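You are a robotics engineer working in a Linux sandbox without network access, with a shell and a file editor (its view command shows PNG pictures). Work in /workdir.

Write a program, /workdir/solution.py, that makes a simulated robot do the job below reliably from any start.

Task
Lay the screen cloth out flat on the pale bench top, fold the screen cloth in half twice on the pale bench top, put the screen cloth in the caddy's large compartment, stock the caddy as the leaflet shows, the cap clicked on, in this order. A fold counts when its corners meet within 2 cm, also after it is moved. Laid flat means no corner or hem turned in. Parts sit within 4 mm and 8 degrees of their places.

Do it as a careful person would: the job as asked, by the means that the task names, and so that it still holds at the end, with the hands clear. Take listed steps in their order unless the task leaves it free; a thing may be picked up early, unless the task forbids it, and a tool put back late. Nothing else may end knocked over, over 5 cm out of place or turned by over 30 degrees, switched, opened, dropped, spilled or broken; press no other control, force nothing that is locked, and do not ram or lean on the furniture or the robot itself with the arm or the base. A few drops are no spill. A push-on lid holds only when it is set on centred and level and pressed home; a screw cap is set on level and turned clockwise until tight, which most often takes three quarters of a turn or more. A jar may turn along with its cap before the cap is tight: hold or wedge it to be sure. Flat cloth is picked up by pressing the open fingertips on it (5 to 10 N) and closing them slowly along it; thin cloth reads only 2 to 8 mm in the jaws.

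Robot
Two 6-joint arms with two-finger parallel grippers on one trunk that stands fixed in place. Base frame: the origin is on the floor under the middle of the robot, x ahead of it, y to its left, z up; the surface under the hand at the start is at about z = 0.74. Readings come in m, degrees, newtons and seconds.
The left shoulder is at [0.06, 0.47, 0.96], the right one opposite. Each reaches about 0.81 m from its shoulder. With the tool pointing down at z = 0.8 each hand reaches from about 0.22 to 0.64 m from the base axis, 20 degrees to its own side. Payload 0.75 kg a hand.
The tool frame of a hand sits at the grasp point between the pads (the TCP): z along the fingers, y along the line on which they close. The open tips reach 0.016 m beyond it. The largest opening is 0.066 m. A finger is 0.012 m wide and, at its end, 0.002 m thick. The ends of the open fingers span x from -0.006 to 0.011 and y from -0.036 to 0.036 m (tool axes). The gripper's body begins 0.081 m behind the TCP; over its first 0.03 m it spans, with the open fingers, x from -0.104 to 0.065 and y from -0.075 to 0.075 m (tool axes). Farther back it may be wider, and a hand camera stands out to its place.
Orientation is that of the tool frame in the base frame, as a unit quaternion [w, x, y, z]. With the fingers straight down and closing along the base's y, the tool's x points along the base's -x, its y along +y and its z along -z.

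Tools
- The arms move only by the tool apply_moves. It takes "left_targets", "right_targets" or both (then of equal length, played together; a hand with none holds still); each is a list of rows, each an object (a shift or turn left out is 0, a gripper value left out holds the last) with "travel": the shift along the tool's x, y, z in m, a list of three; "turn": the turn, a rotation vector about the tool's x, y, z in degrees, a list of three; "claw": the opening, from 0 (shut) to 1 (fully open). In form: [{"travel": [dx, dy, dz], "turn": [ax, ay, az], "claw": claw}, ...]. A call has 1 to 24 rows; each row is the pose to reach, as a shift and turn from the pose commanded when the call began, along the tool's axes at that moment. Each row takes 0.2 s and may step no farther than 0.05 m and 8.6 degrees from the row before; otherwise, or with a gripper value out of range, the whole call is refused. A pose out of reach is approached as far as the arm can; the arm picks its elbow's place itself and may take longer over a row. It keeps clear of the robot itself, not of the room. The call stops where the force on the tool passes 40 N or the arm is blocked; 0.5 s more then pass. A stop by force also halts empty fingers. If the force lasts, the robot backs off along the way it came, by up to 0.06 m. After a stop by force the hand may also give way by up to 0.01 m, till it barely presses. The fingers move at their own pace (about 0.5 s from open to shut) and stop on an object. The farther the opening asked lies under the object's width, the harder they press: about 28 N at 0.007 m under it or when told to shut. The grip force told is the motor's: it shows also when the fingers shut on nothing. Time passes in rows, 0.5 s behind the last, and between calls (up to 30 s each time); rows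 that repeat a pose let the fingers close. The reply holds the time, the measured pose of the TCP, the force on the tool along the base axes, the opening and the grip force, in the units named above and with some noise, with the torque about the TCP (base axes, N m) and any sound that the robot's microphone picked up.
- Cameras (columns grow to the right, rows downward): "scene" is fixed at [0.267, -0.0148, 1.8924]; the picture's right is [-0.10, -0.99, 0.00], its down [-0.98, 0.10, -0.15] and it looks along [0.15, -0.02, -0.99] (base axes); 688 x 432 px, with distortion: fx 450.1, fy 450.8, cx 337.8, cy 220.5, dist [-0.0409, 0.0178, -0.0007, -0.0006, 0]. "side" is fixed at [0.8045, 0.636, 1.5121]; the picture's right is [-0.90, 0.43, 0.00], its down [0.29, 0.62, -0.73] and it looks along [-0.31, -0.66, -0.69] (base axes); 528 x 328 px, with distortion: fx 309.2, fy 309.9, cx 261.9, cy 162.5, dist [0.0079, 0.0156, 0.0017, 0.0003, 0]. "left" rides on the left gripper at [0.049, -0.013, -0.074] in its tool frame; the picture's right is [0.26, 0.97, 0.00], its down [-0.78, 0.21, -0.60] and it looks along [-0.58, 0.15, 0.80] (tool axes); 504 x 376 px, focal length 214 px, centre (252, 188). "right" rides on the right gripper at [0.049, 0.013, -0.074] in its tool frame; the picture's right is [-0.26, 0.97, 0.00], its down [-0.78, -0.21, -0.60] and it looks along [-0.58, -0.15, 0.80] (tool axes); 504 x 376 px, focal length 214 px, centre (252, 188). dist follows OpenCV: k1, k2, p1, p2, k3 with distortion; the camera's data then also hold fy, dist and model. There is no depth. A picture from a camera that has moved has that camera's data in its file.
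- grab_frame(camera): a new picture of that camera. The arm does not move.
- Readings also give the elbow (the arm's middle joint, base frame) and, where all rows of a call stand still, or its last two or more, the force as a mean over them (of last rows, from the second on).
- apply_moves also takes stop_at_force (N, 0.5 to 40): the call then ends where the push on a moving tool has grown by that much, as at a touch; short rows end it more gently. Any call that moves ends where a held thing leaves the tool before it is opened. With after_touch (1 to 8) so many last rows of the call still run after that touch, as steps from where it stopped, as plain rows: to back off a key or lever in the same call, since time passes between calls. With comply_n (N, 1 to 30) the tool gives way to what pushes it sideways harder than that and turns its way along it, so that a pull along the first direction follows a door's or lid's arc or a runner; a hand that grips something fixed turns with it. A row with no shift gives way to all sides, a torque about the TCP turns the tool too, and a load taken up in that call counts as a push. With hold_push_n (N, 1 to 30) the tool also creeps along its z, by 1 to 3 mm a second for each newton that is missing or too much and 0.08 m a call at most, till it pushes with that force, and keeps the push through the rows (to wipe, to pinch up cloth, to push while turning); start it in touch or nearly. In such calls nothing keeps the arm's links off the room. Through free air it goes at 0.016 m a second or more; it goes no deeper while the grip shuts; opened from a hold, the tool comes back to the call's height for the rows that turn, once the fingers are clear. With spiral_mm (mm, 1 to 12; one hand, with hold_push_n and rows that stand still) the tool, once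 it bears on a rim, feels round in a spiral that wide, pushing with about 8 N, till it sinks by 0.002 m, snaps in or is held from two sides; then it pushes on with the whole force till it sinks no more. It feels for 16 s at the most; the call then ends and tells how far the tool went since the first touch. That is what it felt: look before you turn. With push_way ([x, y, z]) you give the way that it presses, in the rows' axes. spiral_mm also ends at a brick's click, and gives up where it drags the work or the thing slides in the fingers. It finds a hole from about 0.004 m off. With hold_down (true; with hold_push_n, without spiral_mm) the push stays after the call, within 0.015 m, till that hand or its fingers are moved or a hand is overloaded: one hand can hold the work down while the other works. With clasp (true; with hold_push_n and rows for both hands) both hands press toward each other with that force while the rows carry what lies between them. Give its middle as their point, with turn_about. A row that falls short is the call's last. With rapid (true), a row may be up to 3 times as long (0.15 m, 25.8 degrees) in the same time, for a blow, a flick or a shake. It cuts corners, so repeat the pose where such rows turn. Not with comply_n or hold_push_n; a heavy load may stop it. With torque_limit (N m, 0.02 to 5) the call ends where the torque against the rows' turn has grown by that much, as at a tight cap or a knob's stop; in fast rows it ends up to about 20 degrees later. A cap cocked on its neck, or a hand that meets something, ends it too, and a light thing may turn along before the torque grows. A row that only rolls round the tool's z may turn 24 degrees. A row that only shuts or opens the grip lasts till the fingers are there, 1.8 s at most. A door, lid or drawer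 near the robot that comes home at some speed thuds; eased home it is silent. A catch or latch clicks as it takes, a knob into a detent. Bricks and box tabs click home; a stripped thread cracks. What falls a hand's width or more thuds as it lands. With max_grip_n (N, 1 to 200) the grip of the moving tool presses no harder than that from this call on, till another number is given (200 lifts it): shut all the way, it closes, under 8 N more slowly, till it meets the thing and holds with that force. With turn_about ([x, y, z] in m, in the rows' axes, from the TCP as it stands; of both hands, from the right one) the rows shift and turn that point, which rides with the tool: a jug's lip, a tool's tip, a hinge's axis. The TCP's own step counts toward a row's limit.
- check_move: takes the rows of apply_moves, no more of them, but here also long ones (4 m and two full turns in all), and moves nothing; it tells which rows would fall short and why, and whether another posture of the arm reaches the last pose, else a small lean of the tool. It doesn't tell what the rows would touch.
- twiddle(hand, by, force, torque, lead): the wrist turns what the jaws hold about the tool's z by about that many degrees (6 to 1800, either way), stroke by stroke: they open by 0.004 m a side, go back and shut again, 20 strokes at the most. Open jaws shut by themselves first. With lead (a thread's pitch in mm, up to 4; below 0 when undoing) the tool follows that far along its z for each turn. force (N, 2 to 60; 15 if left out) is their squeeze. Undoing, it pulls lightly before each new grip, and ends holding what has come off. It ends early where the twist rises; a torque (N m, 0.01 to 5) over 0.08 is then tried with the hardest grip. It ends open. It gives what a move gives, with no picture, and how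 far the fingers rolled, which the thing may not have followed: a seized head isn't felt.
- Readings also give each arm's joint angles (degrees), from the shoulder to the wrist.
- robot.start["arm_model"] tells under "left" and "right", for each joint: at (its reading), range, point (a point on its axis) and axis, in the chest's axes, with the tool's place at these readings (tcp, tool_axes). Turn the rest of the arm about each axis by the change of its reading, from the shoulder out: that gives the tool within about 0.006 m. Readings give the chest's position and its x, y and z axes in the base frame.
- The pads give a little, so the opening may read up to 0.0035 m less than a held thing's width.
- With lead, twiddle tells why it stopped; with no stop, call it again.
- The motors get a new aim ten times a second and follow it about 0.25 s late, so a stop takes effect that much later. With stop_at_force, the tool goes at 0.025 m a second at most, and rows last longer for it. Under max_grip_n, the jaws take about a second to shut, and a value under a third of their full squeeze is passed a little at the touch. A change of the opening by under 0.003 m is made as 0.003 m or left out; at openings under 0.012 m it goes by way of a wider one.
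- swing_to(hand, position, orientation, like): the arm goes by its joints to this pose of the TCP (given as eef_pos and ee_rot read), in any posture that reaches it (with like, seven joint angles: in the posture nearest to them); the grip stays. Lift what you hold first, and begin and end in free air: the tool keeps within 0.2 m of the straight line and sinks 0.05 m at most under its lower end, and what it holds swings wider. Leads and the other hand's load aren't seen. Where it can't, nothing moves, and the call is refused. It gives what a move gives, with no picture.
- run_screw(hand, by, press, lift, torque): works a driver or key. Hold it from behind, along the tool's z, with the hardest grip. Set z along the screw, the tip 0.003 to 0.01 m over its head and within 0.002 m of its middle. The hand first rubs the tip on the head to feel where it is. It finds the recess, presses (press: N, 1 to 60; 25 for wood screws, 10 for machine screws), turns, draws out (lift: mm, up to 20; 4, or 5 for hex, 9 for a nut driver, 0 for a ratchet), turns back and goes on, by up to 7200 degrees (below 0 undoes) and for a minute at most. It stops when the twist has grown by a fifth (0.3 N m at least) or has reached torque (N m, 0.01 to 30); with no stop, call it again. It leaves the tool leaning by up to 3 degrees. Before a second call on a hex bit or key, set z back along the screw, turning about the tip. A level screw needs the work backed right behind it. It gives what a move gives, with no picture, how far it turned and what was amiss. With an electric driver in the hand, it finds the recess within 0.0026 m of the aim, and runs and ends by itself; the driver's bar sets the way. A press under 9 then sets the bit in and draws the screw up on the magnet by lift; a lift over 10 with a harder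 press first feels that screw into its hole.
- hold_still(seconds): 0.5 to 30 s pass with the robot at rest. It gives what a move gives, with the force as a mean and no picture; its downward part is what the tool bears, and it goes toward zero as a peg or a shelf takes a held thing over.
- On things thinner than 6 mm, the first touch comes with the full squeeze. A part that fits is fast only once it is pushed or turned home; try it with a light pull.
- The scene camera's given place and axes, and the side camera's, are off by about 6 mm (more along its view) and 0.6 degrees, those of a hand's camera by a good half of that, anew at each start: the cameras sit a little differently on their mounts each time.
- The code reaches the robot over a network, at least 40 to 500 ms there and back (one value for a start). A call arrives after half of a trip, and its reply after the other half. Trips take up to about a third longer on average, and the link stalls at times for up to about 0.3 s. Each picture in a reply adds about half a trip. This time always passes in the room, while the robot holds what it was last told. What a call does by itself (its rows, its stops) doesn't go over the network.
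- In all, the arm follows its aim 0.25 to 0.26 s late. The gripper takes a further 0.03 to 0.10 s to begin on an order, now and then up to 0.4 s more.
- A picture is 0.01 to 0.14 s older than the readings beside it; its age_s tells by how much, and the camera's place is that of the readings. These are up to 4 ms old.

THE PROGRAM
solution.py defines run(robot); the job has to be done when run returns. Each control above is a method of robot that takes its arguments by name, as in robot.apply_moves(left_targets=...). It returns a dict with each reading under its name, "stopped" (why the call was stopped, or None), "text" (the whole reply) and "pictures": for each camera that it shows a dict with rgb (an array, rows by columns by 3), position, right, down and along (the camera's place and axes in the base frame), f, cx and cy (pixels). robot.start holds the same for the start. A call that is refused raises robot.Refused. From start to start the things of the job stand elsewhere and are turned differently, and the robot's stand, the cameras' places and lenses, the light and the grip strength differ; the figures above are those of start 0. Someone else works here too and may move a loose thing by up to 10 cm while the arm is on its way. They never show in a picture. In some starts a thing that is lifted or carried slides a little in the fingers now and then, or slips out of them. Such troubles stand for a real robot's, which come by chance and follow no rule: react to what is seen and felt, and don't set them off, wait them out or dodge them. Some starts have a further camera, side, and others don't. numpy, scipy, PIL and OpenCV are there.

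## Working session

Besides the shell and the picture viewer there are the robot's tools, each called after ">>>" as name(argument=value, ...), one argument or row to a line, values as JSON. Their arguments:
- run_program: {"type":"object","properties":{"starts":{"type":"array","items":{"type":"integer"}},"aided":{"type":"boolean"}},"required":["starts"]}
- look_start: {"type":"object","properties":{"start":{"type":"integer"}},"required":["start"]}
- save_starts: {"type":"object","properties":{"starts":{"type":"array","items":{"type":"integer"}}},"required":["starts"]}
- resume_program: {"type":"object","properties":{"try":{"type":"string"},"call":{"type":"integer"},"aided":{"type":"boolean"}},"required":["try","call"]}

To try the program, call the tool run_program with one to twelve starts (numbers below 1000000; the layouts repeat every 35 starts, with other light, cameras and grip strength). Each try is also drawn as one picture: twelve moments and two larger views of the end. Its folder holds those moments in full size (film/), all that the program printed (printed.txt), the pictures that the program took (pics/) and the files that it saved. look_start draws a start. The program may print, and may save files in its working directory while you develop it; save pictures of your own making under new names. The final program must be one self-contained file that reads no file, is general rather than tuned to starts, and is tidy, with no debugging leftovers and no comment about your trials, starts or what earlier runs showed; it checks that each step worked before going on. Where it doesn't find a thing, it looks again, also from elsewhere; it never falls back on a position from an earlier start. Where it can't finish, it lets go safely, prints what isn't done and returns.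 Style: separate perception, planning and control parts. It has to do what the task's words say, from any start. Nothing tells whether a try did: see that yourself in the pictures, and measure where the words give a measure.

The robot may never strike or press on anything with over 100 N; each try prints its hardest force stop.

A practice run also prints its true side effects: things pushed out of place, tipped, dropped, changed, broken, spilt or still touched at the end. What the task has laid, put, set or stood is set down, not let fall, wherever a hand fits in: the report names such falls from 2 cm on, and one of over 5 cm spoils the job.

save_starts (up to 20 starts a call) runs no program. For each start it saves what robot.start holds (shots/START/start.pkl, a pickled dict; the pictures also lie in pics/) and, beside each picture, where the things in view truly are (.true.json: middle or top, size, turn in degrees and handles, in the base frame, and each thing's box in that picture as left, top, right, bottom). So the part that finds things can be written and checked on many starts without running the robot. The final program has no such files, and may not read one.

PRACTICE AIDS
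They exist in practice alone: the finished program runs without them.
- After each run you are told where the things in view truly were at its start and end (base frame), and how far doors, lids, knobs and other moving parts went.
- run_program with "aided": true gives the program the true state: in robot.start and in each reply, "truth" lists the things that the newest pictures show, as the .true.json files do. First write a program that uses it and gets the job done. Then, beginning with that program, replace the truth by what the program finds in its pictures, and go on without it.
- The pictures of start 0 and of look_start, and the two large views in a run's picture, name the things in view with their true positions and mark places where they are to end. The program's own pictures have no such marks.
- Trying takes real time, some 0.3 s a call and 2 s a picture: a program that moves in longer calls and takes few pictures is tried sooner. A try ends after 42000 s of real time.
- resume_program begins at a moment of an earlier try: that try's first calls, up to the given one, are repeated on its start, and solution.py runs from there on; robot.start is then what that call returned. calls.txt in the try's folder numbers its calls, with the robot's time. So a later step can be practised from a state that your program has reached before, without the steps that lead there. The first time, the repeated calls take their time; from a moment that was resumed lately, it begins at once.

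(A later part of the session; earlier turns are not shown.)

```bash
cd /workdir/dev; grep -n "\.sides()\|lies_flat" ../src/*.py; cat > a45.py <<'E'
from a23 import *
I=lambda a:' '.join('%3d'%round(1000*x) for x in np.ravel(a))
R=[]
for run in sys.argv[1:]:
  for f in files(run):
    D=pickle.load(open(f,'rb')); o=Outline(D['outline'])
    if o.share<0.93: continue
    t=D['truth']['screen cloth']; C=np.array(t['own_corners']); F=o.full_corners()
    sd=length(F-np.roll(F,1,0)); miss=-o.depth(F).min()
    if sd.min()<0.277 or miss>0.0125: continue
    dent=abs(o.depth(np.linspace(F,np.roll(F,1,0),19)[2:-2].reshape(-1,2))).max()
    W=o.weave(); w=length(W[:,:,1]-W[:,:,0])
    R.append((dent,'%-18s %s dent %4.1f bulge %4.1f miss %4.1f sh %.2f side %3.0f weave %3.0f | true sides %s open %.2f top %2.0f'%(f.split('runs/')[1].replace('start','')[:-4],'F' if lies_flat(o) else ' ',1000*dent,1000*o.sides()[1].max(),1000*miss,o.share,1000*sd.min(),1000*w.min(),I(length(C-np.roll(C,1,0))),t['lies_open'],1000*t['top_z']-740),length(C-np.roll(C,1,0)).min()))
R.sort(); print(len(R),np.percentile([r[0] for r in R],[10,50,75,90]))
for r in R:
    if r[0]>0.0055 or r[2]<0.275: print(r[1])
E
python3 a45.py 066 067
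```

```text
../src/22_cloth_view.py:148:def lies_flat(cloth):
../src/22_cloth_view.py:152:            and cloth.depth(corners).min() > -0.0085 and cloth.sides()[1].max() < 0.012)
../src/63_cloth_jobs.py:136:        self.near_misses = self.near_misses % 2 + (cloth.share > 0.92 and not lies_flat(cloth))
../src/63_cloth_jobs.py:178:        if lies_flat(bench.cloth) and lies_clear(bench) and plan_first_fold(rig.errors, bench):
../src/63_cloth_jobs.py:189:    if not lies_flat(bench.cloth):
../src/64_fold_jobs.py:48:    ("lay the cloth out flat", lay_flat, lambda bench: lies_flat(bench.cloth)),
138 [0.00289749 0.00515985 0.006894   0.00892698]
066_32/c320_f10      dent  3.7 bulge 10.6 miss 10.0 sh 0.98 side 287 weave 289 | true sides 293 283 274 289 open 0.97 top 15
067_52/c728_f41      dent  3.7 bulge 13.3 miss  9.2 sh 0.99 side 288 weave 291 | true sides 274 291 288 282 open 0.99 top 16
067_39/c722_f37      dent  3.9 bulge 13.6 miss 12.1 sh 0.99 side 287 weave 290 | true sides 294 285 272 288 open 0.99 top  9
067_52/c592_f31      dent  4.0 bulge 15.9 miss 11.9 sh 0.98 side 287 weave 288 | true sides 274 281 289 283 open 0.98 top 20
067_39/c798_f42      dent  4.1 bulge 15.6 miss 12.2 sh 0.98 side 284 weave 288 | true sides 287 275 275 290 open 0.98 top 11
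067_52/c792_f45      dent  4.1 bulge  9.6 miss 11.0 sh 0.99 side 288 weave 290 | true sides 273 294 293 284 open 1.00 top 13
066_12/c580_f31      dent  4.3 bulge 11.0 miss 12.0 sh 0.97 side 277 weave 280 | true sides 275 284 280 296 open 0.98 top 11
067_38/c908_f58      dent  4.4 bulge 12.4 miss 11.7 sh 0.97 side 283 weave 286 | true sides 280 269 282 277 open 0.97 top 20
067_40/c1153_f67     dent  4.5 bulge 13.3 miss 11.6 sh 0.97 side 285 weave 287 | true sides 271 278 280 278 open 0.97 top 19
067_40/c1033_f58     dent  5.4 bulge 14.9 miss 11.4 sh 0.97 side 282 weave 286 | true sides 285 273 267 283 open 0.97 top 17
066_31/c598_f32    F dent  5.5 bulge  7.5 miss  6.4 sh 0.98 side 285 weave 287 | true sides 292 288 289 292 open 0.98 top 11
067_38/c376_f19      dent  5.6 bulge 11.1 miss 11.0 sh 0.98 side 282 weave 288 | true sides 287 283 285 293 open 0.98 top 13
067_57/c322_f14      dent  5.6 bulge  9.4 miss  9.9 sh 0.97 side 278 weave 283 | true sides 297 288 282 279 open 0.97 top 18
066_26/c461_f21    F dent  5.8 bulge  9.2 miss  5.8 sh 0.96 side 284 weave 287 | true sides 285 288 288 280 open 0.97 top 10
067_40/c1055_f60     dent  5.9 bulge 14.8 miss 10.6 sh 0.96 side 283 weave 286 | true sides 282 270 268 281 open 0.96 top 18
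067_57/c312_f13      dent  5.9 bulge 10.9 miss  9.7 sh 0.98 side 279 weave 281 | true sides 296 288 286 278 open 0.98 top 16
067_39/c851_f46      dent  6.0 bulge 12.2 miss  9.1 sh 0.97 side 281 weave 284 | true sides 288 282 278 283 open 0.97 top 19
066_23/c466_f25    F dent  6.1 bulge  8.9 miss  6.0 sh 0.97 side 283 weave 285 | true sides 282 291 288 293 open 0.97 top 15
067_36/c1015_f60     dent  6.2 bulge  8.1 miss  9.9 sh 0.95 side 283 weave 282 | true sides 290 294 282 284 open 0.96 top 14
067_54/c616_f33    F dent  6.2 bulge  4.7 miss  5.6 sh 0.96 side 281 weave 282 | true sides 291 282 298 288 open 0.97 top 12
066_23/c464_f24    F dent  6.2 bulge  9.2 miss  5.9 sh 0.97 side 282 weave 285 | true sides 282 291 288 293 open 0.97 top 15
067_36/c1018_f61     dent  6.3 bulge  7.9 miss  9.3 sh 0.95 side 283 weave 282 | true sides 290 294 282 284 open 0.96 top 14
067_38/c214_f7     F dent  6.3 bulge  8.5 miss  7.1 sh 0.97 side 283 weave 288 | true sides 286 286 282 291 open 0.98 top 13
067_57/c567_f32    F dent  6.4 bulge  5.5 miss  8.4 sh 0.99 side 285 weave 287 | true sides 293 293 282 295 open 0.98 top 11
066_28/c300_f13    F dent  6.5 bulge  5.4 miss  5.2 sh 0.99 side 285 weave 287 | true sides 291 295 294 289 open 0.99 top  8
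066_12/c503_f26      dent  6.5 bulge 14.2 miss 10.1 sh 0.97 side 283 weave 286 | true sides 285 274 266 293 open 0.98 top 15
066_28/c298_f12    F dent  6.5 bulge  5.3 miss  4.9 sh 0.99 side 285 weave 287 | true sides 291 295 294 289 open 0.99 top  8
066_12/c493_f25      dent  6.5 bulge 14.7 miss 12.1 sh 0.97 side 283 weave 286 | true sides 284 274 268 291 open 0.98 top 16
067_36/c1013_f59     dent  6.6 bulge  7.2 miss  9.3 sh 0.95 side 283 weave 282 | true sides 290 294 282 284 open 0.96 top 14
066_27/c274_f8     F dent  6.6 bulge  8.4 miss  4.6 sh 0.98 side 286 weave 288 | true sides 288 292 287 291 open 0.99 top  9
067_42/c269_f12      dent  6.6 bulge 12.8 miss 10.3 sh 0.97 side 281 weave 284 | true sides 290 285 281 279 open 0.98 top 11
067_36/c978_f56      dent  6.7 bulge 15.2 miss  8.4 sh 0.97 side 285 weave 284 | true sides 280 292 291 275 open 0.97 top 22
067_39/c679_f34      dent  6.9 bulge 14.0 miss  9.2 sh 0.98 side 278 weave 282 | true sides 292 282 261 292 open 0.98 top  9
067_36/c1068_f65     dent  7.0 bulge  7.6 miss 10.7 sh 0.96 side 285 weave 280 | true sides 291 290 290 289 open 0.97 top 14
067_39/c734_f38      dent  7.0 bulge 12.5 miss  7.5 sh 0.98 side 280 weave 285 | true sides 294 278 271 288 open 0.98 top  9
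067_57/c579_f33    F dent  7.0 bulge  6.1 miss  6.7 sh 0.99 side 280 weave 285 | true sides 293 293 279 295 open 0.98 top 13
067_42/c281_f13      dent  7.1 bulge 12.8 miss 10.6 sh 0.96 side 281 weave 284 | true sides 287 283 281 282 open 0.97 top 14
067_57/c581_f34    F dent  7.1 bulge  5.6 miss  6.8 sh 0.99 side 280 weave 285 | true sides 293 293 279 295 open 0.98 top 13
066_27/c276_f9     F dent  7.2 bulge  8.5 miss  4.7 sh 0.98 side 285 weave 288 | true sides 288 292 287 291 open 0.99 top  9
067_36/c1043_f63     dent  7.3 bulge  7.1 miss 10.2 sh 0.97 side 287 weave 281 | true sides 292 292 291 289 open 0.98 top 14
066_23/c454_f23      dent  7.4 bulge 13.4 miss  7.3 sh 0.97 side 282 weave 284 | true sides 280 291 288 290 open 0.97 top 19
067_36/c990_f57      dent  7.4 bulge 12.6 miss 10.5 sh 0.97 side 289 weave 281 | true sides 284 292 292 283 open 0.97 top 21
066_12/c483_f24      dent  7.6 bulge 17.6 miss 12.4 sh 0.97 side 283 weave 286 | true sides 284 275 265 289 open 0.98 top 16
067_48/c638_f38    F dent  7.8 bulge  6.1 miss  6.5 sh 0.97 side 284 weave 286 | true sides 282 295 285 289 open 0.97 top 13
067_36/c1102_f68     dent  7.9 bulge  7.6 miss  8.7 sh 0.97 side 287 weave 281 | true sides 291 291 291 289 open 0.98 top 14
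067_36/c1104_f69   F dent  8.0 bulge  7.5 miss  8.2 sh 0.97 side 286 weave 281 | true sides 291 291 291 289 open 0.98 top 14
067_36/c1092_f67     dent  8.1 bulge  7.4 miss 11.3 sh 0.97 side 287 weave 281 | true sides 292 292 291 290 open 0.98 top 14
067_52/c570_f29      dent  8.2 bulge 15.7 miss 10.5 sh 0.97 side 279 weave 279 | true sides 258 278 288 281 open 0.97 top 18
067_36/c586_f27    F dent  8.3 bulge  8.0 miss  5.1 sh 0.96 side 286 weave 286 | true sides 284 291 283 286 open 0.96 top 20
067_48/c636_f37    F dent  8.3 bulge  6.6 miss  6.7 sh 0.97 side 284 weave 286 | true sides 282 295 285 289 open 0.97 top 13
067_36/c1055_f64     dent  8.6 bulge  8.5 miss  8.9 sh 0.97 side 289 weave 283 | true sides 291 294 290 288 open 0.98 top 14
067_39/c307_f12      dent  8.6 bulge 12.0 miss  8.2 sh 0.96 side 280 weave 283 | true sides 283 291 273 276 open 0.97 top 13
066_6/c275_f10       dent  8.8 bulge  6.5 miss  8.8 sh 0.98 side 282 weave 285 | true sides 296 289 279 296 open 0.98 top 16
067_49/c244_f8       dent  9.2 bulge 12.5 miss  5.9 sh 0.98 side 285 weave 287 | true sides 289 289 287 282 open 0.98 top 11
067_49/c242_f7       dent  9.3 bulge 12.4 miss  6.1 sh 0.98 side 285 weave 287 | true sides 289 289 287 282 open 0.98 top 11
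066_31/c272_f10    F dent  9.8 bulge  8.0 miss  6.6 sh 0.98 side 288 weave 288 | true sides 292 290 281 291 open 0.98 top 13
067_36/c598_f28      dent  9.9 bulge  9.1 miss  9.2 sh 0.97 side 282 weave 282 | true sides 292 290 286 291 open 0.97 top 15
066_31/c274_f11    F dent  9.9 bulge  9.2 miss  6.7 sh 0.98 side 287 weave 288 | true sides 292 290 281 291 open 0.98 top 13
067_36/c1030_f62     dent 10.0 bulge  8.7 miss  8.6 sh 0.96 side 285 weave 282 | true sides 291 295 286 287 open 0.97 top 14
066_31/c262_f9       dent 10.2 bulge  8.0 miss 11.2 sh 0.98 side 290 weave 290 | true sides 292 283 277 291 open 0.98 top 13
067_36/c1080_f66     dent 10.3 bulge  9.7 miss  9.8 sh 0.96 side 287 weave 282 | true sides 292 294 287 287 open 0.97 top 14
067_48/c626_f36    F dent 10.4 bulge  8.2 miss  7.4 sh 0.96 side 280 weave 283 | true sides 277 295 285 290 open 0.96 top 15
066_6/c318_f13     F dent 10.9 bulge  7.0 miss  7.5 sh 0.94 side 281 weave 273 | true sides 258 288 283 291 open 0.95 top 17
067_36/c612_f30    F dent 11.8 bulge 10.2 miss  5.5 sh 0.95 side 280 weave 282 | true sides 294 291 276 291 open 0.95 top 15
067_36/c610_f29    F dent 11.9 bulge  9.9 miss  5.9 sh 0.95 side 280 weave 282 | true sides 294 291 276 291 open 0.95 top 15
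066_34/c426_f15      dent 14.6 bulge 13.1 miss 11.6 sh 0.95 side 280 weave 279 | true sides 266 290 294 283 open 0.96 top 12
066_34/c416_f14      dent 15.0 bulge 11.1 miss 12.2 sh 0.95 side 284 weave 282 | true sides 268 290 294 282 open 0.96 top 12
```

```bash
cd /workdir/dev; cat > a46.py <<'E'
from a23 import *
R=[]
for run in sys.argv[1:]:
  for f in files(run):
    D=pickle.load(open(f,'rb')); o=Outline(D['outline'])
    if o.share<0.945: continue
    t=D['truth']['screen cloth']; C=np.array(t['own_corners']); F=o.full_corners(); G=o.frame()
    if length(G-np.roll(G,1,0)).min()<0.279: continue
    S=length(C[:,:2]-np.roll(C[:,:2],1,0)); lack=0.292-np.maximum(S,np.roll(S,-1)); k=cdist(C[:,:2],F).argmin(1)
    for i in range(4): R.append([lack[i]*1.414,-o.depth(F[k[i]])[0],-o.depth(G[k[i]])[0],-o.depth((F+G)[k[i]]/2)[0]])
R=np.array(R)*1000; print(len(R),np.corrcoef(R.T)[0])
for lo,hi in ((-9,3),(3,7),(7,11),(11,15),(15,20),(20,28),(28,60)):
    s=R[(R[:,0]>lo)&(R[:,0]<=hi)]; print(lo,hi,len(s),[np.percentile(s[:,j],[2,10,50,90,98]).round(1).tolist() for j in (1,2,3)])
E
python3 a46.py 055 066 067
```

```text
1228 [1.         0.63078641 0.64549006 0.66057   ]
-9 3 580 [[-0.4, 1.2, 3.6, 6.6, 10.1], [-0.6, 1.9, 4.9, 8.7, 12.2], [0.3, 1.8, 4.0, 7.2, 10.9]]
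3 7 205 [[-0.4, 1.1, 3.7, 8.7, 13.1], [0.4, 1.6, 5.8, 11.3, 16.0], [-0.0, 1.7, 4.6, 10.1, 13.6]]
7 11 95 [[-0.3, 1.4, 4.9, 10.8, 13.5], [1.1, 2.6, 6.9, 13.4, 15.6], [0.9, 2.2, 5.8, 11.5, 13.6]]
11 15 108 [[-0.7, 0.6, 5.7, 12.1, 16.5], [-0.1, 3.0, 8.9, 16.3, 22.5], [-0.8, 2.4, 6.2, 13.4, 19.2]]
15 20 80 [[-0.1, 1.3, 5.6, 14.5, 18.0], [0.7, 3.4, 9.2, 17.2, 22.2], [1.4, 2.1, 6.6, 16.1, 19.3]]
20 28 100 [[0.1, 1.3, 9.1, 17.9, 20.7], [-0.4, 1.1, 11.8, 22.4, 23.4], [0.1, 2.1, 9.8, 20.0, 20.8]]
28 60 60 [[-0.1, 7.6, 18.8, 26.4, 30.6], [-0.9, 8.3, 23.4, 30.6, 32.1], [-0.3, 7.1, 21.0, 28.5, 31.4]]
```

```bash
cd /workdir/dev; python3 - <<'E'
from ed import *
sub('src/22_cloth_view.py',
('''def lies_flat(cloth):
    """Whether the outline is that of the whole square, with all its corners and hems out."""''',
'''def lies_flat(cloth, leeway=0.0):
    """Whether the outline is that of the whole square, with all its hems out and its corners short by the leeway at most."""'''),
('cloth.depth(corners).min() > -0.0085 and cloth.sides()[1].max() < 0.012)','cloth.depth(corners).min() > -0.0085 - leeway and cloth.sides()[1].max() < 0.012 + leeway)'),
('CLOTH_Z = BENCH_Z + 0.002\n','CLOTH_Z = BENCH_Z + 0.002\nCURL, TUCK = 0.004, 0.02          # the leeway for a corner that curls, and for one that is turned in\n'))
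sub('src/63_cloth_jobs.py',
('''    near_misses: int = 0        # lays in a row after which it was all but flat
''','''    near_misses: int = 0        # lays in a row after which it was all but flat
    leeway: float = 0.0         # for its corners; it grows when they alone keep falling short
'''),
('''(cloth.share > 0.92 and not lies_flat(cloth))
''','''(cloth.share > 0.92 and not lies_flat(cloth, self.leeway))
        if lies_flat(cloth, TUCK) and not lies_flat(cloth, self.leeway):
            self.near_misses, self.leeway = 2, min(self.leeway + CURL / 4, CURL)
'''),
('''    If it was all but flat twice, a corner is tucked under: then it is turned over, so that the corner can be stroked out."""''',
 '''    If it is all but flat and stays so, a corner is tucked under: then it is turned over, so that the corner can be stroked out."""'''),
('if bench.cloth.share > 0.88 and bench.cloth.depth(bench.cloth.frame()).min() > -0.011:','if lies_flat(bench.cloth, TUCK) or bench.cloth.share > 0.88 and bench.cloth.depth(bench.cloth.frame()).min() > -0.011:'),
('if lies_flat(bench.cloth) and lies_clear(bench) and plan','if lies_flat(bench.cloth, progress.leeway) and lies_clear(bench) and plan'),
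('    if not lies_flat(bench.cloth):\n        raise','    if not lies_flat(bench.cloth, CURL):\n        raise'),
('(lacks > 0.007)','(lacks > 0.0062)'))
rep('64_fold_jobs.py','lambda bench: lies_flat(bench.cloth))','lambda bench: lies_flat(bench.cloth, CURL))')
sub('dev/t12.py',("FILM+=['creased','both']; CAP_T=2300","FILM+=['ridge']; CAP_T=2000"),("if rig.reply['t']<1300:","if rig.reply['t']<1200:"))
E
python3 build.py dbg.py t12.py; cat dry.py | head -40; python3 -c "
import ast,sys;ast.parse(open('/workdir/solution.py').read())"
```

```text
# kinematic stand-in for catching bugs: imports /workdir/solution.py
import sys,os,importlib.util,numpy as np
os.makedirs('/tmp/dry',exist_ok=True); os.chdir('/tmp/dry'); open('log.txt','w').close()
sp=importlib.util.spec_from_file_location('S','/workdir/solution.py'); S=importlib.util.module_from_spec(sp); sys.modules['S']=S; sp.loader.exec_module(S)
class Fake:
    class Refused(Exception): pass
    def __init__(s):
        s.p={k:S.stowed(k) for k in S.SIDES}; s.w={k:0.066 for k in S.SIDES}; s.t=0; s.C=[[0.28,0.03,0.741],[0.574,0.03,0.741],[0.574,-0.264,0.741],[0.28,-0.264,0.741]]; s.start=s.r()
    def r(s):
        d=dict(t=s.t,stopped=None,text='',truth=[dict(name='screen cloth',own_corners=s.C,top_z=0.75,lies_open=1)])
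        for k in S.SIDES:
            p=S.forward(k,S.RIG[0].arms[k].aim) if S.RIG[0] and S.RIG[0].robot._r is s else s.p[k]
            d.update({k+'_eef_pos':p.place.tolist(),k+'_ee_rot':S.quaternion(p.axes),k+'_gripper_width':max(s.w[k],0.0032),k+'_contact_force':[0,0,0]})
        return d
    def apply_moves(s,**kw):
        for k in S.SIDES:
            rows=kw.get(k+'_targets')
            if rows:
                assert len(rows)<=24; n=len(rows)
                for r in rows: s.w[k]=r.get('claw',s.w[k]/0.066)*0.066
        s.t+=0.2*n+0.9; return s.r()
    def swing_to(s,**kw): s.t+=1.5; return s.r()
    def hold_still(s,seconds): s.t+=seconds; return s.r()
    def grab_frame(s,camera):
        p=S.stowed('left'); a=p.axes@S.CAMERA_AXES['left']
        return {**s.r(),'pictures':{camera:dict(rgb=np.zeros((376,504,3),np.uint8),position=p.place,right=a[:,0],down=a[:,1],along=a[:,2],f=214,cx=252,cy=188)}}
def bench_at(dx=0,dy=0):
    b=S.Bench.__new__(S.Bench); b.corner=np.array([0.25+dx,0.48+dy]); b.tray=S.replace(S.TRAY,middle=np.array([0.33+dx,0.18+dy])); b.caddy=S.replace(S.CADDY,middle=np.array([0.5+dx,-0.435+dy])); b.cloth=None
    b.loose={S.BRUSH:S.resting(S.BRUSH,b.tray.middle,0.744)}; b.seated=[]; b.berth=0.045; b.failed={p:[] for p in S.PARTS}; b.fold_faces=None; return b
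def rect(m,way,l,w): return S.Outline(np.array(m)+np.array([[l/2,w/2],[-l/2,w/2],[-l/2,-w/2],[l/2,-w/2]])@S.rot_z(way)[:2,:2].T)
_cf=S.Arm.command_for
def cf(a,pose):
    r=S.reach_left(a.errors,pose)
    if not r>=0: S.log('OUT OF REACH',a.side,S.mm(pose.tip),r)
    return _cf(a,pose)
S.Arm.command_for=cf
def make():
    S.RIG[0]=None; rig=S.begin(Fake()); rig.scene_pose=S.stowed('left')
    for a in rig.arms.values(): a.in_step=True
    return rig
```

```bash
cd /workdir/dev; cat > t21.py <<'E'
CAP_T=1500
def run(robot):
    rig=rejoin(robot,'067_start45/ready.pkl',472)
    try:
        bench=Bench(rig.look('scene',2)); put_cloth_away(rig,bench,[])
    except Exception: log(traceback.format_exc())
    log('real',time.time()-T0)
E
python3 build.py dbg.py t12.py t21.py
```

```text
(no output)
```

>>> resume_program(
  try="067_start45",
  call=472,
  aided=true,
)

```text
start 45: the program ran to its end; ended at 1206 s after 81 calls; force stops 0; side effects: none; picture: runs/083_start45/film.png
truly, at the start (base frame, m): screen cloth middle [0.474, 0.214, 0.756], its own corners [[0.576, 0.226, 0.75], [0.52, 0.238, 0.741], [0.42, 0.309, 0.741], [0.487, 0.138, 0.745]], 24% lying open; pale bench top top [0.645, -0.14, 0.74], turned 90.0 degrees; caddy's large compartment top [0.464, -0.435, 0.744], turned -90.0 degrees; screen cleaner middle [0.282, 0.184, 0.799], turned -47.0 degrees; dusting brush middle [0.343, 0.186, 0.8], turned -90.0 degrees; swab tube middle [0.377, 0.003, 0.785], turned 53.0 degrees; air bulb middle [0.323, 0.283, 0.805], turned 165.0 degrees; pump cap middle [0.426, 0.105, 0.755], turned -147.0 degrees; supplies tray middle [0.343, 0.181, 0.749], turned -90.0 degrees
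truly, at the end (base frame, m): screen cloth middle [0.468, -0.432, 0.748], its own corners [[0.535, -0.362, 0.747], [0.538, -0.361, 0.745], [0.539, -0.37, 0.76], [0.527, -0.361, 0.748]], 25% lying open; pale bench top top [0.645, -0.14, 0.74], turned 90.0 degrees; caddy's large compartment top [0.464, -0.435, 0.744], turned -90.0 degrees; screen cleaner middle [0.282, 0.184, 0.799], turned -47.0 degrees; dusting brush middle [0.343, 0.186, 0.8], turned -90.0 degrees; swab tube middle [0.347, 0.416, 0.785], turned 98.0 degrees; air bulb middle [0.323, 0.283, 0.805], turned 165.0 degrees; pump cap middle [0.428, 0.415, 0.755], turned -28.0 degrees; supplies tray middle [0.343, 0.181, 0.749], turned -90.0 degrees
```

```bash
cd /workdir/runs/083_start45; grep -v "site\|tipped" log.txt | cut -c1-260
```

```text
[478 t1037] f0 corners [[294, -265, 741], [580, -247, 746], [572, 41, 741], [300, 19, 763]] gaps [287, 413, 285, 288, 387, 274] open 0.97 top 0.763 
[478 t1037] f0 area 0.967 sides [267.1, 290.6, 282.8, 285.4] bulge [4.8, 18.3, 2.4, 3.2] miss [5.6, 18.6, 4.6, -2.0] 
[478 t1037] slack []
[482 t1050] bear {'right': ([1.2, 1.9, 6.8], 2.6, [-2.0, -3.0, 11.0])}
[484 t1056] DID k [280.7, 28.1]
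[488 t1062] f1 corners [[290, -257, 741], [578, -248, 746], [573, 42, 741], [292, 32, 744]] gaps [288, 412, 289, 290, 400, 281] open 0.97 top 0.751 
[488 t1062] f1 area 0.973 sides [276.6, 284.7, 284.7, 287.7] bulge [7.8, 10.4, 3.1, 4.4] miss [5.4, 6.1, 5.3, -0.4] FLAT
[490 t1062] f2 corners [[290, -257, 741], [578, -248, 746], [573, 42, 741], [292, 32, 744]] gaps [288, 412, 289, 290, 400, 281] open 0.97 top 0.751 
[490 t1062] f2 area 0.973 sides [277.6, 283.2, 286.1, 287.0] bulge [8.5, 9.7, 3.9, 4.1] miss [5.3, 6.3, 5.7, -0.5] FLAT
[490 t1062] STEP lay the cloth out flat True [293.2, 297.2]
[491 t1068] CHECKPOINT st1_491 real 36
[495 t1078] bear {'left': ([4.7, -1.0, 8.4], 0.4, [-5.0, 7.0, 10.0]), 'right': ([0.5, -0.6, 8.6], 0.3, [-7.0, -4.0, 22.0])}
[496 t1081] pinched {'left': ([422.2, 24.8], -89, np.float64(0.0), 0.0027, [3.5, -5.3, 0.7], 6, 0), 'right': ([427.6, -239.9], 91, np.float64(0.0), 0.0034, [2.8, 2.6, 0.2], 17, 0)}
[497 t1083] hold [0.0027, 0.0029]
[506 t1100] f3 corners [[457, -240, 743], [458, -243, 747], [586, 24, 752], [578, 26, 741]] gaps [5, 294, 292, 296, 295, 14] open 0.52 top 0.752 
[506 t1100] f3 area 0.505 sides [292.0, 145.5, 294.4, 145.5] bulge [2.7, 2.9, 4.5, 2.5] miss [0.3, 2.8, 2.2, 3.2] 
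[506 t1100] LAYERS u [144 142 140 148] v [ 148  146 -146 -148] z [ 7  3  1 12] max 296 top 0.752 share 2.02 [151.9, 299.3]
[506 t1100] STEP fold it in half True [151.9, 299.3]
[507 t1103] CHECKPOINT st2_507 real 87
[507 t1103] F2 plan [403.2, -54.1] -25 [30, -7] [[342.7, -104.5], [456.3, -122.5]] -99
[511 t1112] bear {'left': ([1.9, -3.7, 7.5], 3.7, [-4.0, 6.0, 9.0])}
[512 t1115] pinched {'left': ([403.2, -54.1], -25, 30, 0.0032, [4.6, -4.4, 1.1], 6, 0)}
[513 t1116] hold [0.0032]
[519 t1127] ridge corners [[449, -207, 744], [451, -208, 748], [551, 15, 753], [546, 17, 741]] gaps [5, 244, 244, 244, 244, 13] open 0.45 top 0.773 
[521 t1132] hold [0.0032, 0.0042]
[530 t1150] f4 corners [[499, -6, 742], [503, -13, 741], [500, -4, 754], [492, -2, 742]] gaps [8, 12, 8, 16, 16, 15] open 0.27 top 0.754 
[530 t1150] f4 area 0.255 sides [144.2, 144.0, 144.3, 144.5] bulge [4.1, 3.0, 3.6, 3.4] miss [2.8, 3.8, 2.4, 2.8] 
[530 t1150] LAYERS u [142 148 150 150] v [75 70 62 70] z [ 1  2  2 14] max 16 top 0.754 share 1.02 [150.7, 151.0]
[530 t1150] carry plan [396.5, -134.0] -104 45
[534 t1165] hold [0.0036]
[541 t1176] f5 corners [[522, -98, 742], [527, -102, 741], [523, -100, 755], [514, -96, 743]] gaps [6, 13, 8, 15, 14, 16] open 0.27 top 0.755 
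[541 t1176] f5 area 0.255 sides [146.2, 143.4, 141.6, 145.5] bulge [6.6, 2.8, 1.9, 3.6] miss [4.2, 4.8, 2.1, 3.9] 
[541 t1176] LAYERS u [147 151 153 149] v [74 69 61 70] z [ 1  2  3 15] max 16 top 0.755 share 1.02 [149.8, 153.3]
[541 t1176] STEP fold it in half again True [149.8, 153.3]
[542 t1180] CHECKPOINT st3_542 real 211
[542 t1180] carry plan [457.7, -250.0] -88 40
[545 t1190] hold [0.0042]
[552 t1203] f6 corners [[535, -362, 747], [538, -361, 745], [539, -370, 760], [527, -361, 748]] gaps [4, 16, 8, 18, 11, 19] open 0.25 top 0.76 
[552 t1203] f6 area 0.251 sides [144.8, 139.4, 142.5, 141.4] bulge [4.6, 3.3, 7.1, 2.8] miss [3.9, 3.8, 2.4, 7.8] 
[552 t1203] LAYERS u [150 149 150 141] v [79 76 68 80] z [ 5  7  8 20] max 19 top 0.76 share 1.00 [149.0, 152.0]
[552 t1203] STEP put it in the caddy True [149.0, 152.0]
[553 t1206] CHECKPOINT st4_553 real 244
[553 t1206] real 244.03774333000183
```

```bash
cd /workdir/dev; python3 - <<'E'
from ed import *
sub('src/51_cloth_skills.py',
('''    """Press on the bench by aiming so far below where it holds the fingertips up; the soft arms give about 0.8 N a millimetre."""
    for _ in range(3):
        lacks = {side: depth - rig.arms[side].held_up for side in sides}
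''','''    """Press on the bench by aiming about so far below where it holds the fingertips up; less far where the arm is stiffer."""
    give = {side: np.clip((length((rig.arms[side].goal.tip - SHOULDER[side])[:2]) / 0.58) ** 2, 0.55, 1.15) for side in sides}
    for _ in range(3):
        lacks = {side: depth * give[side] - rig.arms[side].held_up for side in sides}
'''))
sub('dev/t12.py',("def f1(rig,bench):\n","""def f1(rig,bench):
    for w in (45,-45):
        F=bench.cloth.full_corners(); c=F[(F@direction(w)).argmax()]
        if plan:=plan_stroke(rig.errors,bench,c): stroke(rig,*plan); log('DID k',mm(c)); look_at_cloth(rig,bench)
    pull_out_pleats(rig,bench); log('STEP lay2 True')
"""))
E
python3 build.py dbg.py t12.py
```

```text
(no output)
```

>>> run_program(
  starts=[56,48,59,64,67,41,43,44,46,47,50,51],
  aided=true,
)

```text
start 56: the program ran to its end; ended at 2103 s after 923 calls; force stops 0; side effects: none; picture: runs/084_start56/film.png
truly, at the start (base frame, m): screen cloth middle [0.585, 0.149, 0.774], its own corners [[0.683, 0.144, 0.745], [0.622, 0.161, 0.741], [0.483, 0.164, 0.741], [0.573, 0.072, 0.764]], 19% lying open; pale bench top top [0.695, -0.09, 0.74], turned 90.0 degrees; caddy's large compartment top [0.514, -0.385, 0.744], turned -90.0 degrees; screen cleaner middle [0.466, 0.236, 0.799], turned 12.0 degrees; dusting brush middle [0.369, 0.205, 0.8], turned -94.0 degrees; swab tube middle [0.408, 0.392, 0.785], turned -117.0 degrees; air bulb middle [0.559, 0.123, 0.801], turned -115.0 degrees; pump cap middle [0.535, -0.017, 0.755], turned -63.0 degrees; supplies tray middle [0.369, 0.2, 0.749], turned -94.0 degrees
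truly, at the end (base frame, m): screen cloth middle [0.462, -0.096, 0.742], its own corners [[0.596, -0.242, 0.749], [0.307, -0.23, 0.744], [0.337, 0.052, 0.741], [0.611, 0.044, 0.741]], 95% lying open; pale bench top top [0.695, -0.09, 0.74], turned 90.0 degrees; caddy's large compartment top [0.514, -0.385, 0.744], turned -90.0 degrees; screen cleaner middle [0.513, 0.386, 0.799], turned 27.0 degrees; dusting brush middle [0.369, 0.205, 0.8], turned -94.0 degrees; swab tube middle [0.408, 0.392, 0.785], turned -117.0 degrees; air bulb middle [0.475, 0.466, 0.801], turned 46.0 degrees; pump cap middle [0.395, 0.465, 0.755], turned 28.0 degrees; supplies tray middle [0.369, 0.2, 0.749], turned -94.0 degrees

start 48: the program ran to its end; ended at 2023 s after 902 calls; force stops 0; side effects: none; picture: runs/084_start48/film.png
truly, at the start (base frame, m): screen cloth middle [0.449, 0.064, 0.76], its own corners [[0.562, 0.034, 0.748], [0.526, 0.066, 0.741], [0.411, 0.156, 0.741], [0.365, -0.052, 0.756]], 31% lying open; pale bench top top [0.645, -0.19, 0.74], turned 90.0 degrees; caddy's large compartment top [0.464, -0.485, 0.744], turned -90.0 degrees; screen cleaner middle [0.316, 0.169, 0.803], turned -154.0 degrees; dusting brush middle [0.326, 0.107, 0.8], turned -91.0 degrees; swab tube middle [0.415, 0.219, 0.785], turned -88.0 degrees; air bulb middle [0.552, -0.05, 0.801], turned -76.0 degrees; pump cap middle [0.551, 0.151, 0.755], turned 159.0 degrees; supplies tray middle [0.326, 0.102, 0.749], turned -91.0 degrees
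truly, at the end (base frame, m): screen cloth middle [0.407, -0.161, 0.745], its own corners [[0.587, -0.267, 0.749], [0.446, -0.02, 0.741], [0.258, -0.044, 0.741], [0.305, -0.305, 0.748]], 80% lying open; pale bench top top [0.645, -0.19, 0.74], turned 90.0 degrees; caddy's large compartment top [0.464, -0.485, 0.744], turned -90.0 degrees; screen cleaner middle [0.31, 0.176, 0.803], turned -159.0 degrees; dusting brush middle [0.314, 0.114, 0.8], turned -96.0 degrees; swab tube middle [0.415, 0.219, 0.785], turned -88.0 degrees; air bulb middle [0.545, 0.366, 0.801], turned -61.0 degrees; pump cap middle [0.529, 0.265, 0.755], turned -162.0 degrees; supplies tray middle [0.314, 0.109, 0.749], turned -96.0 degrees

start 59: the program ran to its end; ended at 2167 s after 809 calls; force stops 1, the hardest at 40 N; side effects: none; picture: runs/084_start59/film.png
truly, at the start (base frame, m): screen cloth middle [0.471, 0.124, 0.76], its own corners [[0.578, 0.102, 0.745], [0.537, 0.136, 0.742], [0.422, 0.21, 0.741], [0.431, -0.008, 0.741]], 29% lying open; pale bench top top [0.645, -0.19, 0.74], turned 90.0 degrees; caddy's large compartment top [0.464, -0.485, 0.744], turned -90.0 degrees; screen cleaner middle [0.43, 0.305, 0.799], turned 41.0 degrees; dusting brush middle [0.336, 0.113, 0.8], turned -92.0 degrees; swab tube middle [0.365, 0.273, 0.785], turned -72.0 degrees; air bulb middle [0.314, 0.028, 0.805], turned 87.0 degrees; pump cap middle [0.497, 0.04, 0.755], turned 147.0 degrees; supplies tray middle [0.335, 0.108, 0.749], turned -92.0 degrees
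truly, at the end (base frame, m): screen cloth middle [0.474, -0.07, 0.743], its own corners [[0.585, 0.047, 0.742], [0.585, 0.051, 0.741], [0.493, -0.232, 0.741], [0.492, -0.231, 0.745]], 52% lying open; pale bench top top [0.645, -0.19, 0.74], turned 90.0 degrees; caddy's large compartment top [0.464, -0.485, 0.744], turned -90.0 degrees; screen cleaner middle [0.43, 0.305, 0.799], turned 41.0 degrees; dusting brush middle [0.336, 0.113, 0.8], turned -92.0 degrees; swab tube middle [0.365, 0.273, 0.785], turned -72.0 degrees; air bulb middle [0.324, 0.364, 0.801], turned 131.0 degrees; pump cap middle [0.549, 0.365, 0.755], turned 177.0 degrees; supplies tray middle [0.335, 0.108, 0.749], turned -92.0 degrees

start 64: the program ran to its end; ended at 1653 s after 848 calls; force stops 0; side effects: none; picture: runs/084_start64/film.png
truly, at the start (base frame, m): screen cloth middle [0.476, 0.112, 0.76], its own corners [[0.583, 0.112, 0.741], [0.528, 0.139, 0.741], [0.412, 0.188, 0.741], [0.465, 0.014, 0.741]], 22% lying open; pale bench top top [0.645, -0.19, 0.74], turned 90.0 degrees; caddy's large compartment top [0.464, -0.485, 0.744], turned -90.0 degrees; screen cleaner middle [0.418, 0.122, 0.799], turned 11.0 degrees; dusting brush middle [0.357, 0.152, 0.8], turned -85.0 degrees; swab tube middle [0.409, 0.202, 0.785], turned -92.0 degrees; air bulb middle [0.355, -0.18, 0.801], turned -130.0 degrees; pump cap middle [0.269, 0.19, 0.755], turned -136.0 degrees; supplies tray middle [0.357, 0.147, 0.749], turned -85.0 degrees
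truly, at the end (base frame, m): screen cloth middle [0.466, -0.479, 0.748], its own corners [[0.535, -0.408, 0.754], [0.53, -0.414, 0.76], [0.54, -0.411, 0.745], [0.533, -0.41, 0.751]], 27% lying open; pale bench top top [0.645, -0.19, 0.74], turned 90.0 degrees; caddy's large compartment top [0.464, -0.485, 0.744], turned -90.0 degrees; screen cleaner middle [0.603, -0.409, 0.803], turned -168.0 degrees; dusting brush middle [0.603, -0.458, 0.8], turned -96.0 degrees; swab tube middle [0.603, -0.5, 0.789], turned 162.0 degrees; air bulb middle [0.604, -0.557, 0.805], turned -177.0 degrees; pump cap middle [0.603, -0.409, 0.852], turned 104.0 degrees; cleaning caddy middle [0.5, -0.485, 0.758], turned -90.0 degrees; grey barrel plug middle [0.53, -0.658, 0.745], turned 90.0 degrees; caddy leaflet middle [0.814, -0.19, 0.873], turned -104.0 degrees; red banana plug middle [0.527, -0.678, 0.745], turned 90.0 degrees; grey test lead middle [0.72, -0.658, 0.742]; yellow banana plug middle [0.527, -0.698, 0.745], turned 90.0 degrees; red test lead middle [0.72, -0.678, 0.742]; yellow test lead middle [0.72, -0.698, 0.742]
truly, parts that move: door lever turns from 0 (shut) to 40 (open) degrees: -0 at the start, -0 to -0 on the way, -0 at the end

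start 67: the program ran to its end; ended at 2071 s after 837 calls; force stops 0; side effects: none; picture: runs/084_start67/film.png
truly, at the start (base frame, m): screen cloth middle [0.527, 0.184, 0.762], its own corners [[0.618, 0.213, 0.748], [0.561, 0.225, 0.741], [0.455, 0.269, 0.741], [0.572, 0.102, 0.741]], 21% lying open; pale bench top top [0.695, -0.04, 0.74], turned 90.0 degrees; caddy's large compartment top [0.514, -0.335, 0.744], turned -90.0 degrees; screen cleaner middle [0.425, 0.173, 0.799], turned -172.0 degrees; dusting brush middle [0.364, 0.297, 0.8], turned -89.0 degrees; swab tube middle [0.467, 0.118, 0.785], turned 13.0 degrees; air bulb middle [0.464, 0.37, 0.801], turned -18.0 degrees; pump cap middle [0.348, 0.206, 0.759], turned 77.0 degrees; supplies tray middle [0.364, 0.292, 0.749], turned -89.0 degrees
truly, at the end (base frame, m): screen cloth middle [0.464, -0.002, 0.743], its own corners [[0.346, -0.148, 0.741], [0.325, 0.142, 0.753], [0.611, 0.144, 0.747], [0.602, -0.145, 0.743]], 93% lying open; pale bench top top [0.695, -0.04, 0.74], turned 90.0 degrees; caddy's large compartment top [0.514, -0.335, 0.744], turned -90.0 degrees; screen cleaner middle [0.454, 0.513, 0.799], turned -142.0 degrees; dusting brush middle [0.364, 0.297, 0.8], turned -89.0 degrees; swab tube middle [0.552, 0.454, 0.785], turned 84.0 degrees; air bulb middle [0.464, 0.37, 0.801], turned -18.0 degrees; pump cap middle [0.353, 0.512, 0.755], turned 17.0 degrees; supplies tray middle [0.364, 0.292, 0.749], turned -89.0 degrees

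start 41: the program ran to its end; ended at 2094 s after 918 calls; force stops 0; side effects: none; picture: runs/084_start41/film.png
truly, at the start (base frame, m): screen cloth middle [0.532, 0.207, 0.76], its own corners [[0.629, 0.241, 0.752], [0.568, 0.267, 0.741], [0.42, 0.227, 0.743], [0.575, 0.079, 0.751]], 31% lying open; pale bench top top [0.645, -0.04, 0.74], turned 90.0 degrees; caddy's large compartment top [0.464, -0.335, 0.744], turned -90.0 degrees; screen cleaner middle [0.271, 0.382, 0.799], turned 157.0 degrees; dusting brush middle [0.33, 0.285, 0.8], turned -90.0 degrees; swab tube middle [0.45, 0.365, 0.785], turned 156.0 degrees; air bulb middle [0.325, 0.134, 0.801], turned -21.0 degrees; supplies tray middle [0.33, 0.28, 0.749], turned -90.0 degrees; cleaning caddy middle [0.5, -0.335, 0.758], turned -90.0 degrees
truly, at the end (base frame, m): screen cloth middle [0.425, -0.042, 0.744], its own corners [[0.406, -0.205, 0.745], [0.563, 0.041, 0.754], [0.56, 0.039, 0.741], [0.379, -0.171, 0.741]], 51% lying open; pale bench top top [0.645, -0.04, 0.74], turned 90.0 degrees; caddy's large compartment top [0.464, -0.335, 0.744], turned -90.0 degrees; screen cleaner middle [0.271, 0.382, 0.799], turned 157.0 degrees; dusting brush middle [0.33, 0.285, 0.8], turned -90.0 degrees; swab tube middle [0.45, 0.365, 0.785], turned 156.0 degrees; air bulb middle [0.34, 0.513, 0.801], turned 68.0 degrees; pump cap middle [0.524, 0.513, 0.755], turned -81.0 degrees; supplies tray middle [0.33, 0.28, 0.749], turned -90.0 degrees

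start 43: the program ran to its end; ended at 2034 s after 937 calls; force stops 0; side effects: none; picture: runs/084_start43/film.png
truly, at the start (base frame, m): screen cloth middle [0.482, 0.129, 0.761], its own corners [[0.588, 0.13, 0.752], [0.52, 0.164, 0.741], [0.427, 0.138, 0.741], [0.501, 0.018, 0.776]], 23% lying open; pale bench top top [0.595, -0.19, 0.74], turned 90.0 degrees; caddy's large compartment top [0.414, -0.485, 0.744], turned -90.0 degrees; screen cleaner middle [0.449, 0.195, 0.799], turned -136.0 degrees; dusting brush middle [0.28, 0.135, 0.8], turned -90.0 degrees; swab tube middle [0.308, 0.28, 0.785], turned 4.0 degrees; air bulb middle [0.377, 0.016, 0.801], turned 172.0 degrees; pump cap middle [0.275, 0.024, 0.759], turned -177.0 degrees; supplies tray middle [0.28, 0.13, 0.749], turned -90.0 degrees
truly, at the end (base frame, m): screen cloth middle [0.541, -0.164, 0.75], its own corners [[0.418, -0.185, 0.741], [0.626, -0.285, 0.741], [0.426, -0.186, 0.741], [0.569, 0.035, 0.762]], 38% lying open; pale bench top top [0.595, -0.19, 0.74], turned 90.0 degrees; caddy's large compartment top [0.414, -0.485, 0.744], turned -90.0 degrees; screen cleaner middle [0.457, 0.364, 0.799], turned -92.0 degrees; dusting brush middle [0.272, 0.13, 0.8], turned -93.0 degrees; swab tube middle [0.308, 0.28, 0.785], turned 4.0 degrees; air bulb middle [0.414, 0.245, 0.801], turned -157.0 degrees; pump cap middle [0.355, 0.362, 0.755], turned 110.0 degrees; supplies tray middle [0.272, 0.125, 0.749], turned -93.0 degrees

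start 44: the program ran to its end; ended at 2004 s after 882 calls; force stops 0; side effects: none; picture: runs/084_start44/film.png
truly, at the start (base frame, m): screen cloth middle [0.482, 0.122, 0.765], its own corners [[0.576, 0.095, 0.748], [0.532, 0.139, 0.741], [0.448, 0.236, 0.741], [0.488, 0.083, 0.766]], 21% lying open; pale bench top top [0.645, -0.14, 0.74], turned 90.0 degrees; caddy's large compartment top [0.464, -0.435, 0.744], turned -90.0 degrees; screen cleaner middle [0.533, 0.259, 0.799], turned -3.0 degrees; dusting brush middle [0.316, 0.164, 0.8], turned -85.0 degrees; swab tube middle [0.294, 0.215, 0.789], turned 2.0 degrees; air bulb middle [0.461, 0.013, 0.801], turned -131.0 degrees; pump cap middle [0.401, 0.096, 0.755], turned -105.0 degrees; supplies tray middle [0.317, 0.159, 0.749], turned -85.0 degrees
truly, at the end (base frame, m): screen cloth middle [0.429, -0.12, 0.743], its own corners [[0.454, 0.028, 0.747], [0.285, 0.006, 0.751], [0.323, -0.283, 0.753], [0.509, -0.255, 0.747]], 78% lying open; pale bench top top [0.645, -0.14, 0.74], turned 90.0 degrees; caddy's large compartment top [0.464, -0.435, 0.744], turned -90.0 degrees; screen cleaner middle [0.533, 0.259, 0.799], turned -3.0 degrees; dusting brush middle [0.316, 0.164, 0.8], turned -85.0 degrees; swab tube middle [0.294, 0.215, 0.789], turned 2.0 degrees; air bulb middle [0.442, 0.334, 0.801], turned -101.0 degrees; pump cap middle [0.407, 0.415, 0.755], turned -106.0 degrees; supplies tray middle [0.317, 0.159, 0.749], turned -85.0 degrees

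start 46: the program ran to its end; ended at 2020 s after 886 calls; force stops 0; side effects: none; picture: runs/084_start46/film.png
truly, at the start (base frame, m): screen cloth middle [0.579, 0.223, 0.762], its own corners [[0.665, 0.24, 0.75], [0.604, 0.257, 0.741], [0.519, 0.227, 0.754], [0.619, 0.107, 0.741]], 18% lying open; pale bench top top [0.645, -0.09, 0.74], turned 90.0 degrees; caddy's large compartment top [0.464, -0.385, 0.744], turned -90.0 degrees; screen cleaner middle [0.52, 0.083, 0.799], turned -132.0 degrees; dusting brush middle [0.33, 0.235, 0.8], turned -90.0 degrees; swab tube middle [0.308, 0.333, 0.789], turned -118.0 degrees; air bulb middle [0.362, 0.023, 0.801], turned 88.0 degrees; pump cap middle [0.455, 0.286, 0.755], turned 101.0 degrees; supplies tray middle [0.33, 0.23, 0.749], turned -90.0 degrees
truly, at the end (base frame, m): screen cloth middle [0.469, -0.378, 0.748], its own corners [[0.537, -0.314, 0.759], [0.534, -0.305, 0.756], [0.537, -0.306, 0.75], [0.539, -0.307, 0.745]], 26% lying open; pale bench top top [0.645, -0.09, 0.74], turned 90.0 degrees; caddy's large compartment top [0.464, -0.385, 0.744], turned -90.0 degrees; screen cleaner middle [0.603, -0.31, 0.803], turned 176.0 degrees; dusting brush middle [0.603, -0.357, 0.8], turned -137.0 degrees; swab tube middle [0.603, -0.4, 0.789], turned -149.0 degrees; air bulb middle [0.603, -0.456, 0.805], turned 31.0 degrees; pump cap middle [0.603, -0.31, 0.852], turned 28.0 degrees; cleaning caddy middle [0.5, -0.385, 0.758], turned -90.0 degrees; grey barrel plug middle [0.53, -0.558, 0.745], turned 90.0 degrees; red banana plug middle [0.527, -0.578, 0.745], turned 90.0 degrees; grey test lead middle [0.72, -0.558, 0.742]; caddy leaflet middle [0.809, -0.063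, 0.873], turned -93.0 degrees; yellow banana plug middle [0.527, -0.598, 0.745], turned 90.0 degrees; red test lead middle [0.72, -0.578, 0.742]; yellow test lead middle [0.72, -0.598, 0.742]

start 47: the program ran to its end; ended at 2240 s after 982 calls; force stops 0; side effects: none; picture: runs/084_start47/film.png
truly, at the start (base frame, m): screen cloth middle [0.503, 0.07, 0.759], its own corners [[0.599, 0.104, 0.755], [0.54, 0.095, 0.741], [0.407, 0.105, 0.743], [0.541, -0.035, 0.742]], 24% lying open; pale bench top top [0.645, -0.14, 0.74], turned 90.0 degrees; caddy's large compartment top [0.464, -0.435, 0.744], turned -90.0 degrees; screen cleaner middle [0.412, 0.32, 0.799], turned 67.0 degrees; dusting brush middle [0.33, 0.185, 0.8], turned -90.0 degrees; swab tube middle [0.43, 0.211, 0.785], turned -136.0 degrees; air bulb middle [0.306, -0.098, 0.801], turned 3.0 degrees; pump cap middle [0.275, 0.187, 0.755], turned 57.0 degrees; supplies tray middle [0.33, 0.18, 0.749], turned -90.0 degrees
truly, at the end (base frame, m): screen cloth middle [0.46, -0.43, 0.748], its own corners [[0.526, -0.359, 0.757], [0.523, -0.354, 0.753], [0.522, -0.352, 0.747], [0.52, -0.357, 0.745]], 26% lying open; pale bench top top [0.645, -0.14, 0.74], turned 90.0 degrees; caddy's large compartment top [0.464, -0.435, 0.744], turned -90.0 degrees; screen cleaner middle [0.603, -0.359, 0.803], turned -9.0 degrees; dusting brush middle [0.326, 0.186, 0.8], turned -90.0 degrees; swab tube middle [0.478, 0.416, 0.785], turned -120.0 degrees; air bulb middle [0.316, 0.392, 0.801], turned 93.0 degrees; pump cap middle [0.603, -0.359, 0.852], turned 11.0 degrees; supplies tray middle [0.326, 0.181, 0.749], turned -91.0 degrees

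start 50: the program ran to its end; ended at 2225 s after 986 calls; force stops 0; side effects: none; picture: runs/084_start50/film.png
truly, at the start (base frame, m): screen cloth middle [0.544, 0.108, 0.761], its own corners [[0.654, 0.121, 0.746], [0.589, 0.147, 0.741], [0.501, 0.196, 0.741], [0.56, 0.063, 0.765]], 26% lying open; pale bench top top [0.645, -0.14, 0.74], turned 90.0 degrees; caddy's large compartment top [0.464, -0.435, 0.744], turned -90.0 degrees; screen cleaner middle [0.395, 0.247, 0.799], turned 92.0 degrees; dusting brush middle [0.33, 0.185, 0.8], turned -90.0 degrees; swab tube middle [0.311, 0.237, 0.789], turned 68.0 degrees; air bulb middle [0.486, 0.224, 0.801], turned 28.0 degrees; pump cap middle [0.509, -0.031, 0.755], turned -147.0 degrees; supplies tray middle [0.33, 0.18, 0.749], turned -90.0 degrees
truly, at the end (base frame, m): screen cloth middle [0.467, -0.427, 0.748], its own corners [[0.536, -0.354, 0.751], [0.523, -0.365, 0.763], [0.543, -0.363, 0.745], [0.531, -0.356, 0.745]], 27% lying open; pale bench top top [0.645, -0.14, 0.74], turned 90.0 degrees; caddy's large compartment top [0.464, -0.435, 0.744], turned -90.0 degrees; screen cleaner middle [0.395, 0.247, 0.799], turned 92.0 degrees; dusting brush middle [0.33, 0.185, 0.8], turned -90.0 degrees; swab tube middle [0.311, 0.237, 0.789], turned 68.0 degrees; air bulb middle [0.49, 0.42, 0.801], turned 57.0 degrees; pump cap middle [0.51, 0.302, 0.755], turned -12.0 degrees; supplies tray middle [0.33, 0.18, 0.749], turned -90.0 degrees

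start 51: the program ran to its end; ended at 2224 s after 978 calls; force stops 0; side effects: none; picture: runs/084_start51/film.png
truly, at the start (base frame, m): screen cloth middle [0.55, 0.122, 0.759], its own corners [[0.661, 0.113, 0.746], [0.61, 0.147, 0.741], [0.466, 0.17, 0.742], [0.537, -0.005, 0.773]], 28% lying open; pale bench top top [0.645, -0.19, 0.74], turned 90.0 degrees; caddy's large compartment top [0.464, -0.485, 0.744], turned -90.0 degrees; screen cleaner middle [0.504, 0.196, 0.799], turned -27.0 degrees; dusting brush middle [0.306, 0.123, 0.8], turned -90.0 degrees; swab tube middle [0.43, -0.054, 0.785], turned -78.0 degrees; air bulb middle [0.461, 0.066, 0.801], turned -179.0 degrees; pump cap middle [0.509, -0.047, 0.755], turned -10.0 degrees; supplies tray middle [0.306, 0.118, 0.749], turned -90.0 degrees; black banana plug middle [0.527, -0.718, 0.745], turned 90.0 degrees; yellow banana plug middle [0.527, -0.698, 0.745], turned 90.0 degrees; blue banana plug middle [0.527, -0.738, 0.745], turned 90.0 degrees; red banana plug middle [0.527, -0.678, 0.745], turned 90.0 degrees; grey barrel plug middle [0.53, -0.658, 0.745], turned 90.0 degrees; green banana plug middle [0.527, -0.758, 0.745], turned 90.0 degrees; white wide plug middle [0.53, -0.778, 0.744], turned 90.0 degrees
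truly, at the end (base frame, m): screen cloth middle [0.462, -0.484, 0.748], its own corners [[0.531, -0.412, 0.748], [0.53, -0.415, 0.75], [0.533, -0.425, 0.754], [0.531, -0.415, 0.745]], 26% lying open; pale bench top top [0.645, -0.19, 0.74], turned 90.0 degrees; caddy's large compartment top [0.464, -0.485, 0.744], turned -90.0 degrees; screen cleaner middle [0.505, 0.365, 0.799], turned 33.0 degrees; dusting brush middle [0.306, 0.123, 0.8], turned -90.0 degrees; swab tube middle [0.304, 0.303, 0.785], turned -19.0 degrees; air bulb middle [0.38, 0.367, 0.801], turned 76.0 degrees; pump cap middle [0.609, 0.306, 0.755], turned -21.0 degrees; supplies tray middle [0.306, 0.118, 0.749], turned -90.0 degrees
```

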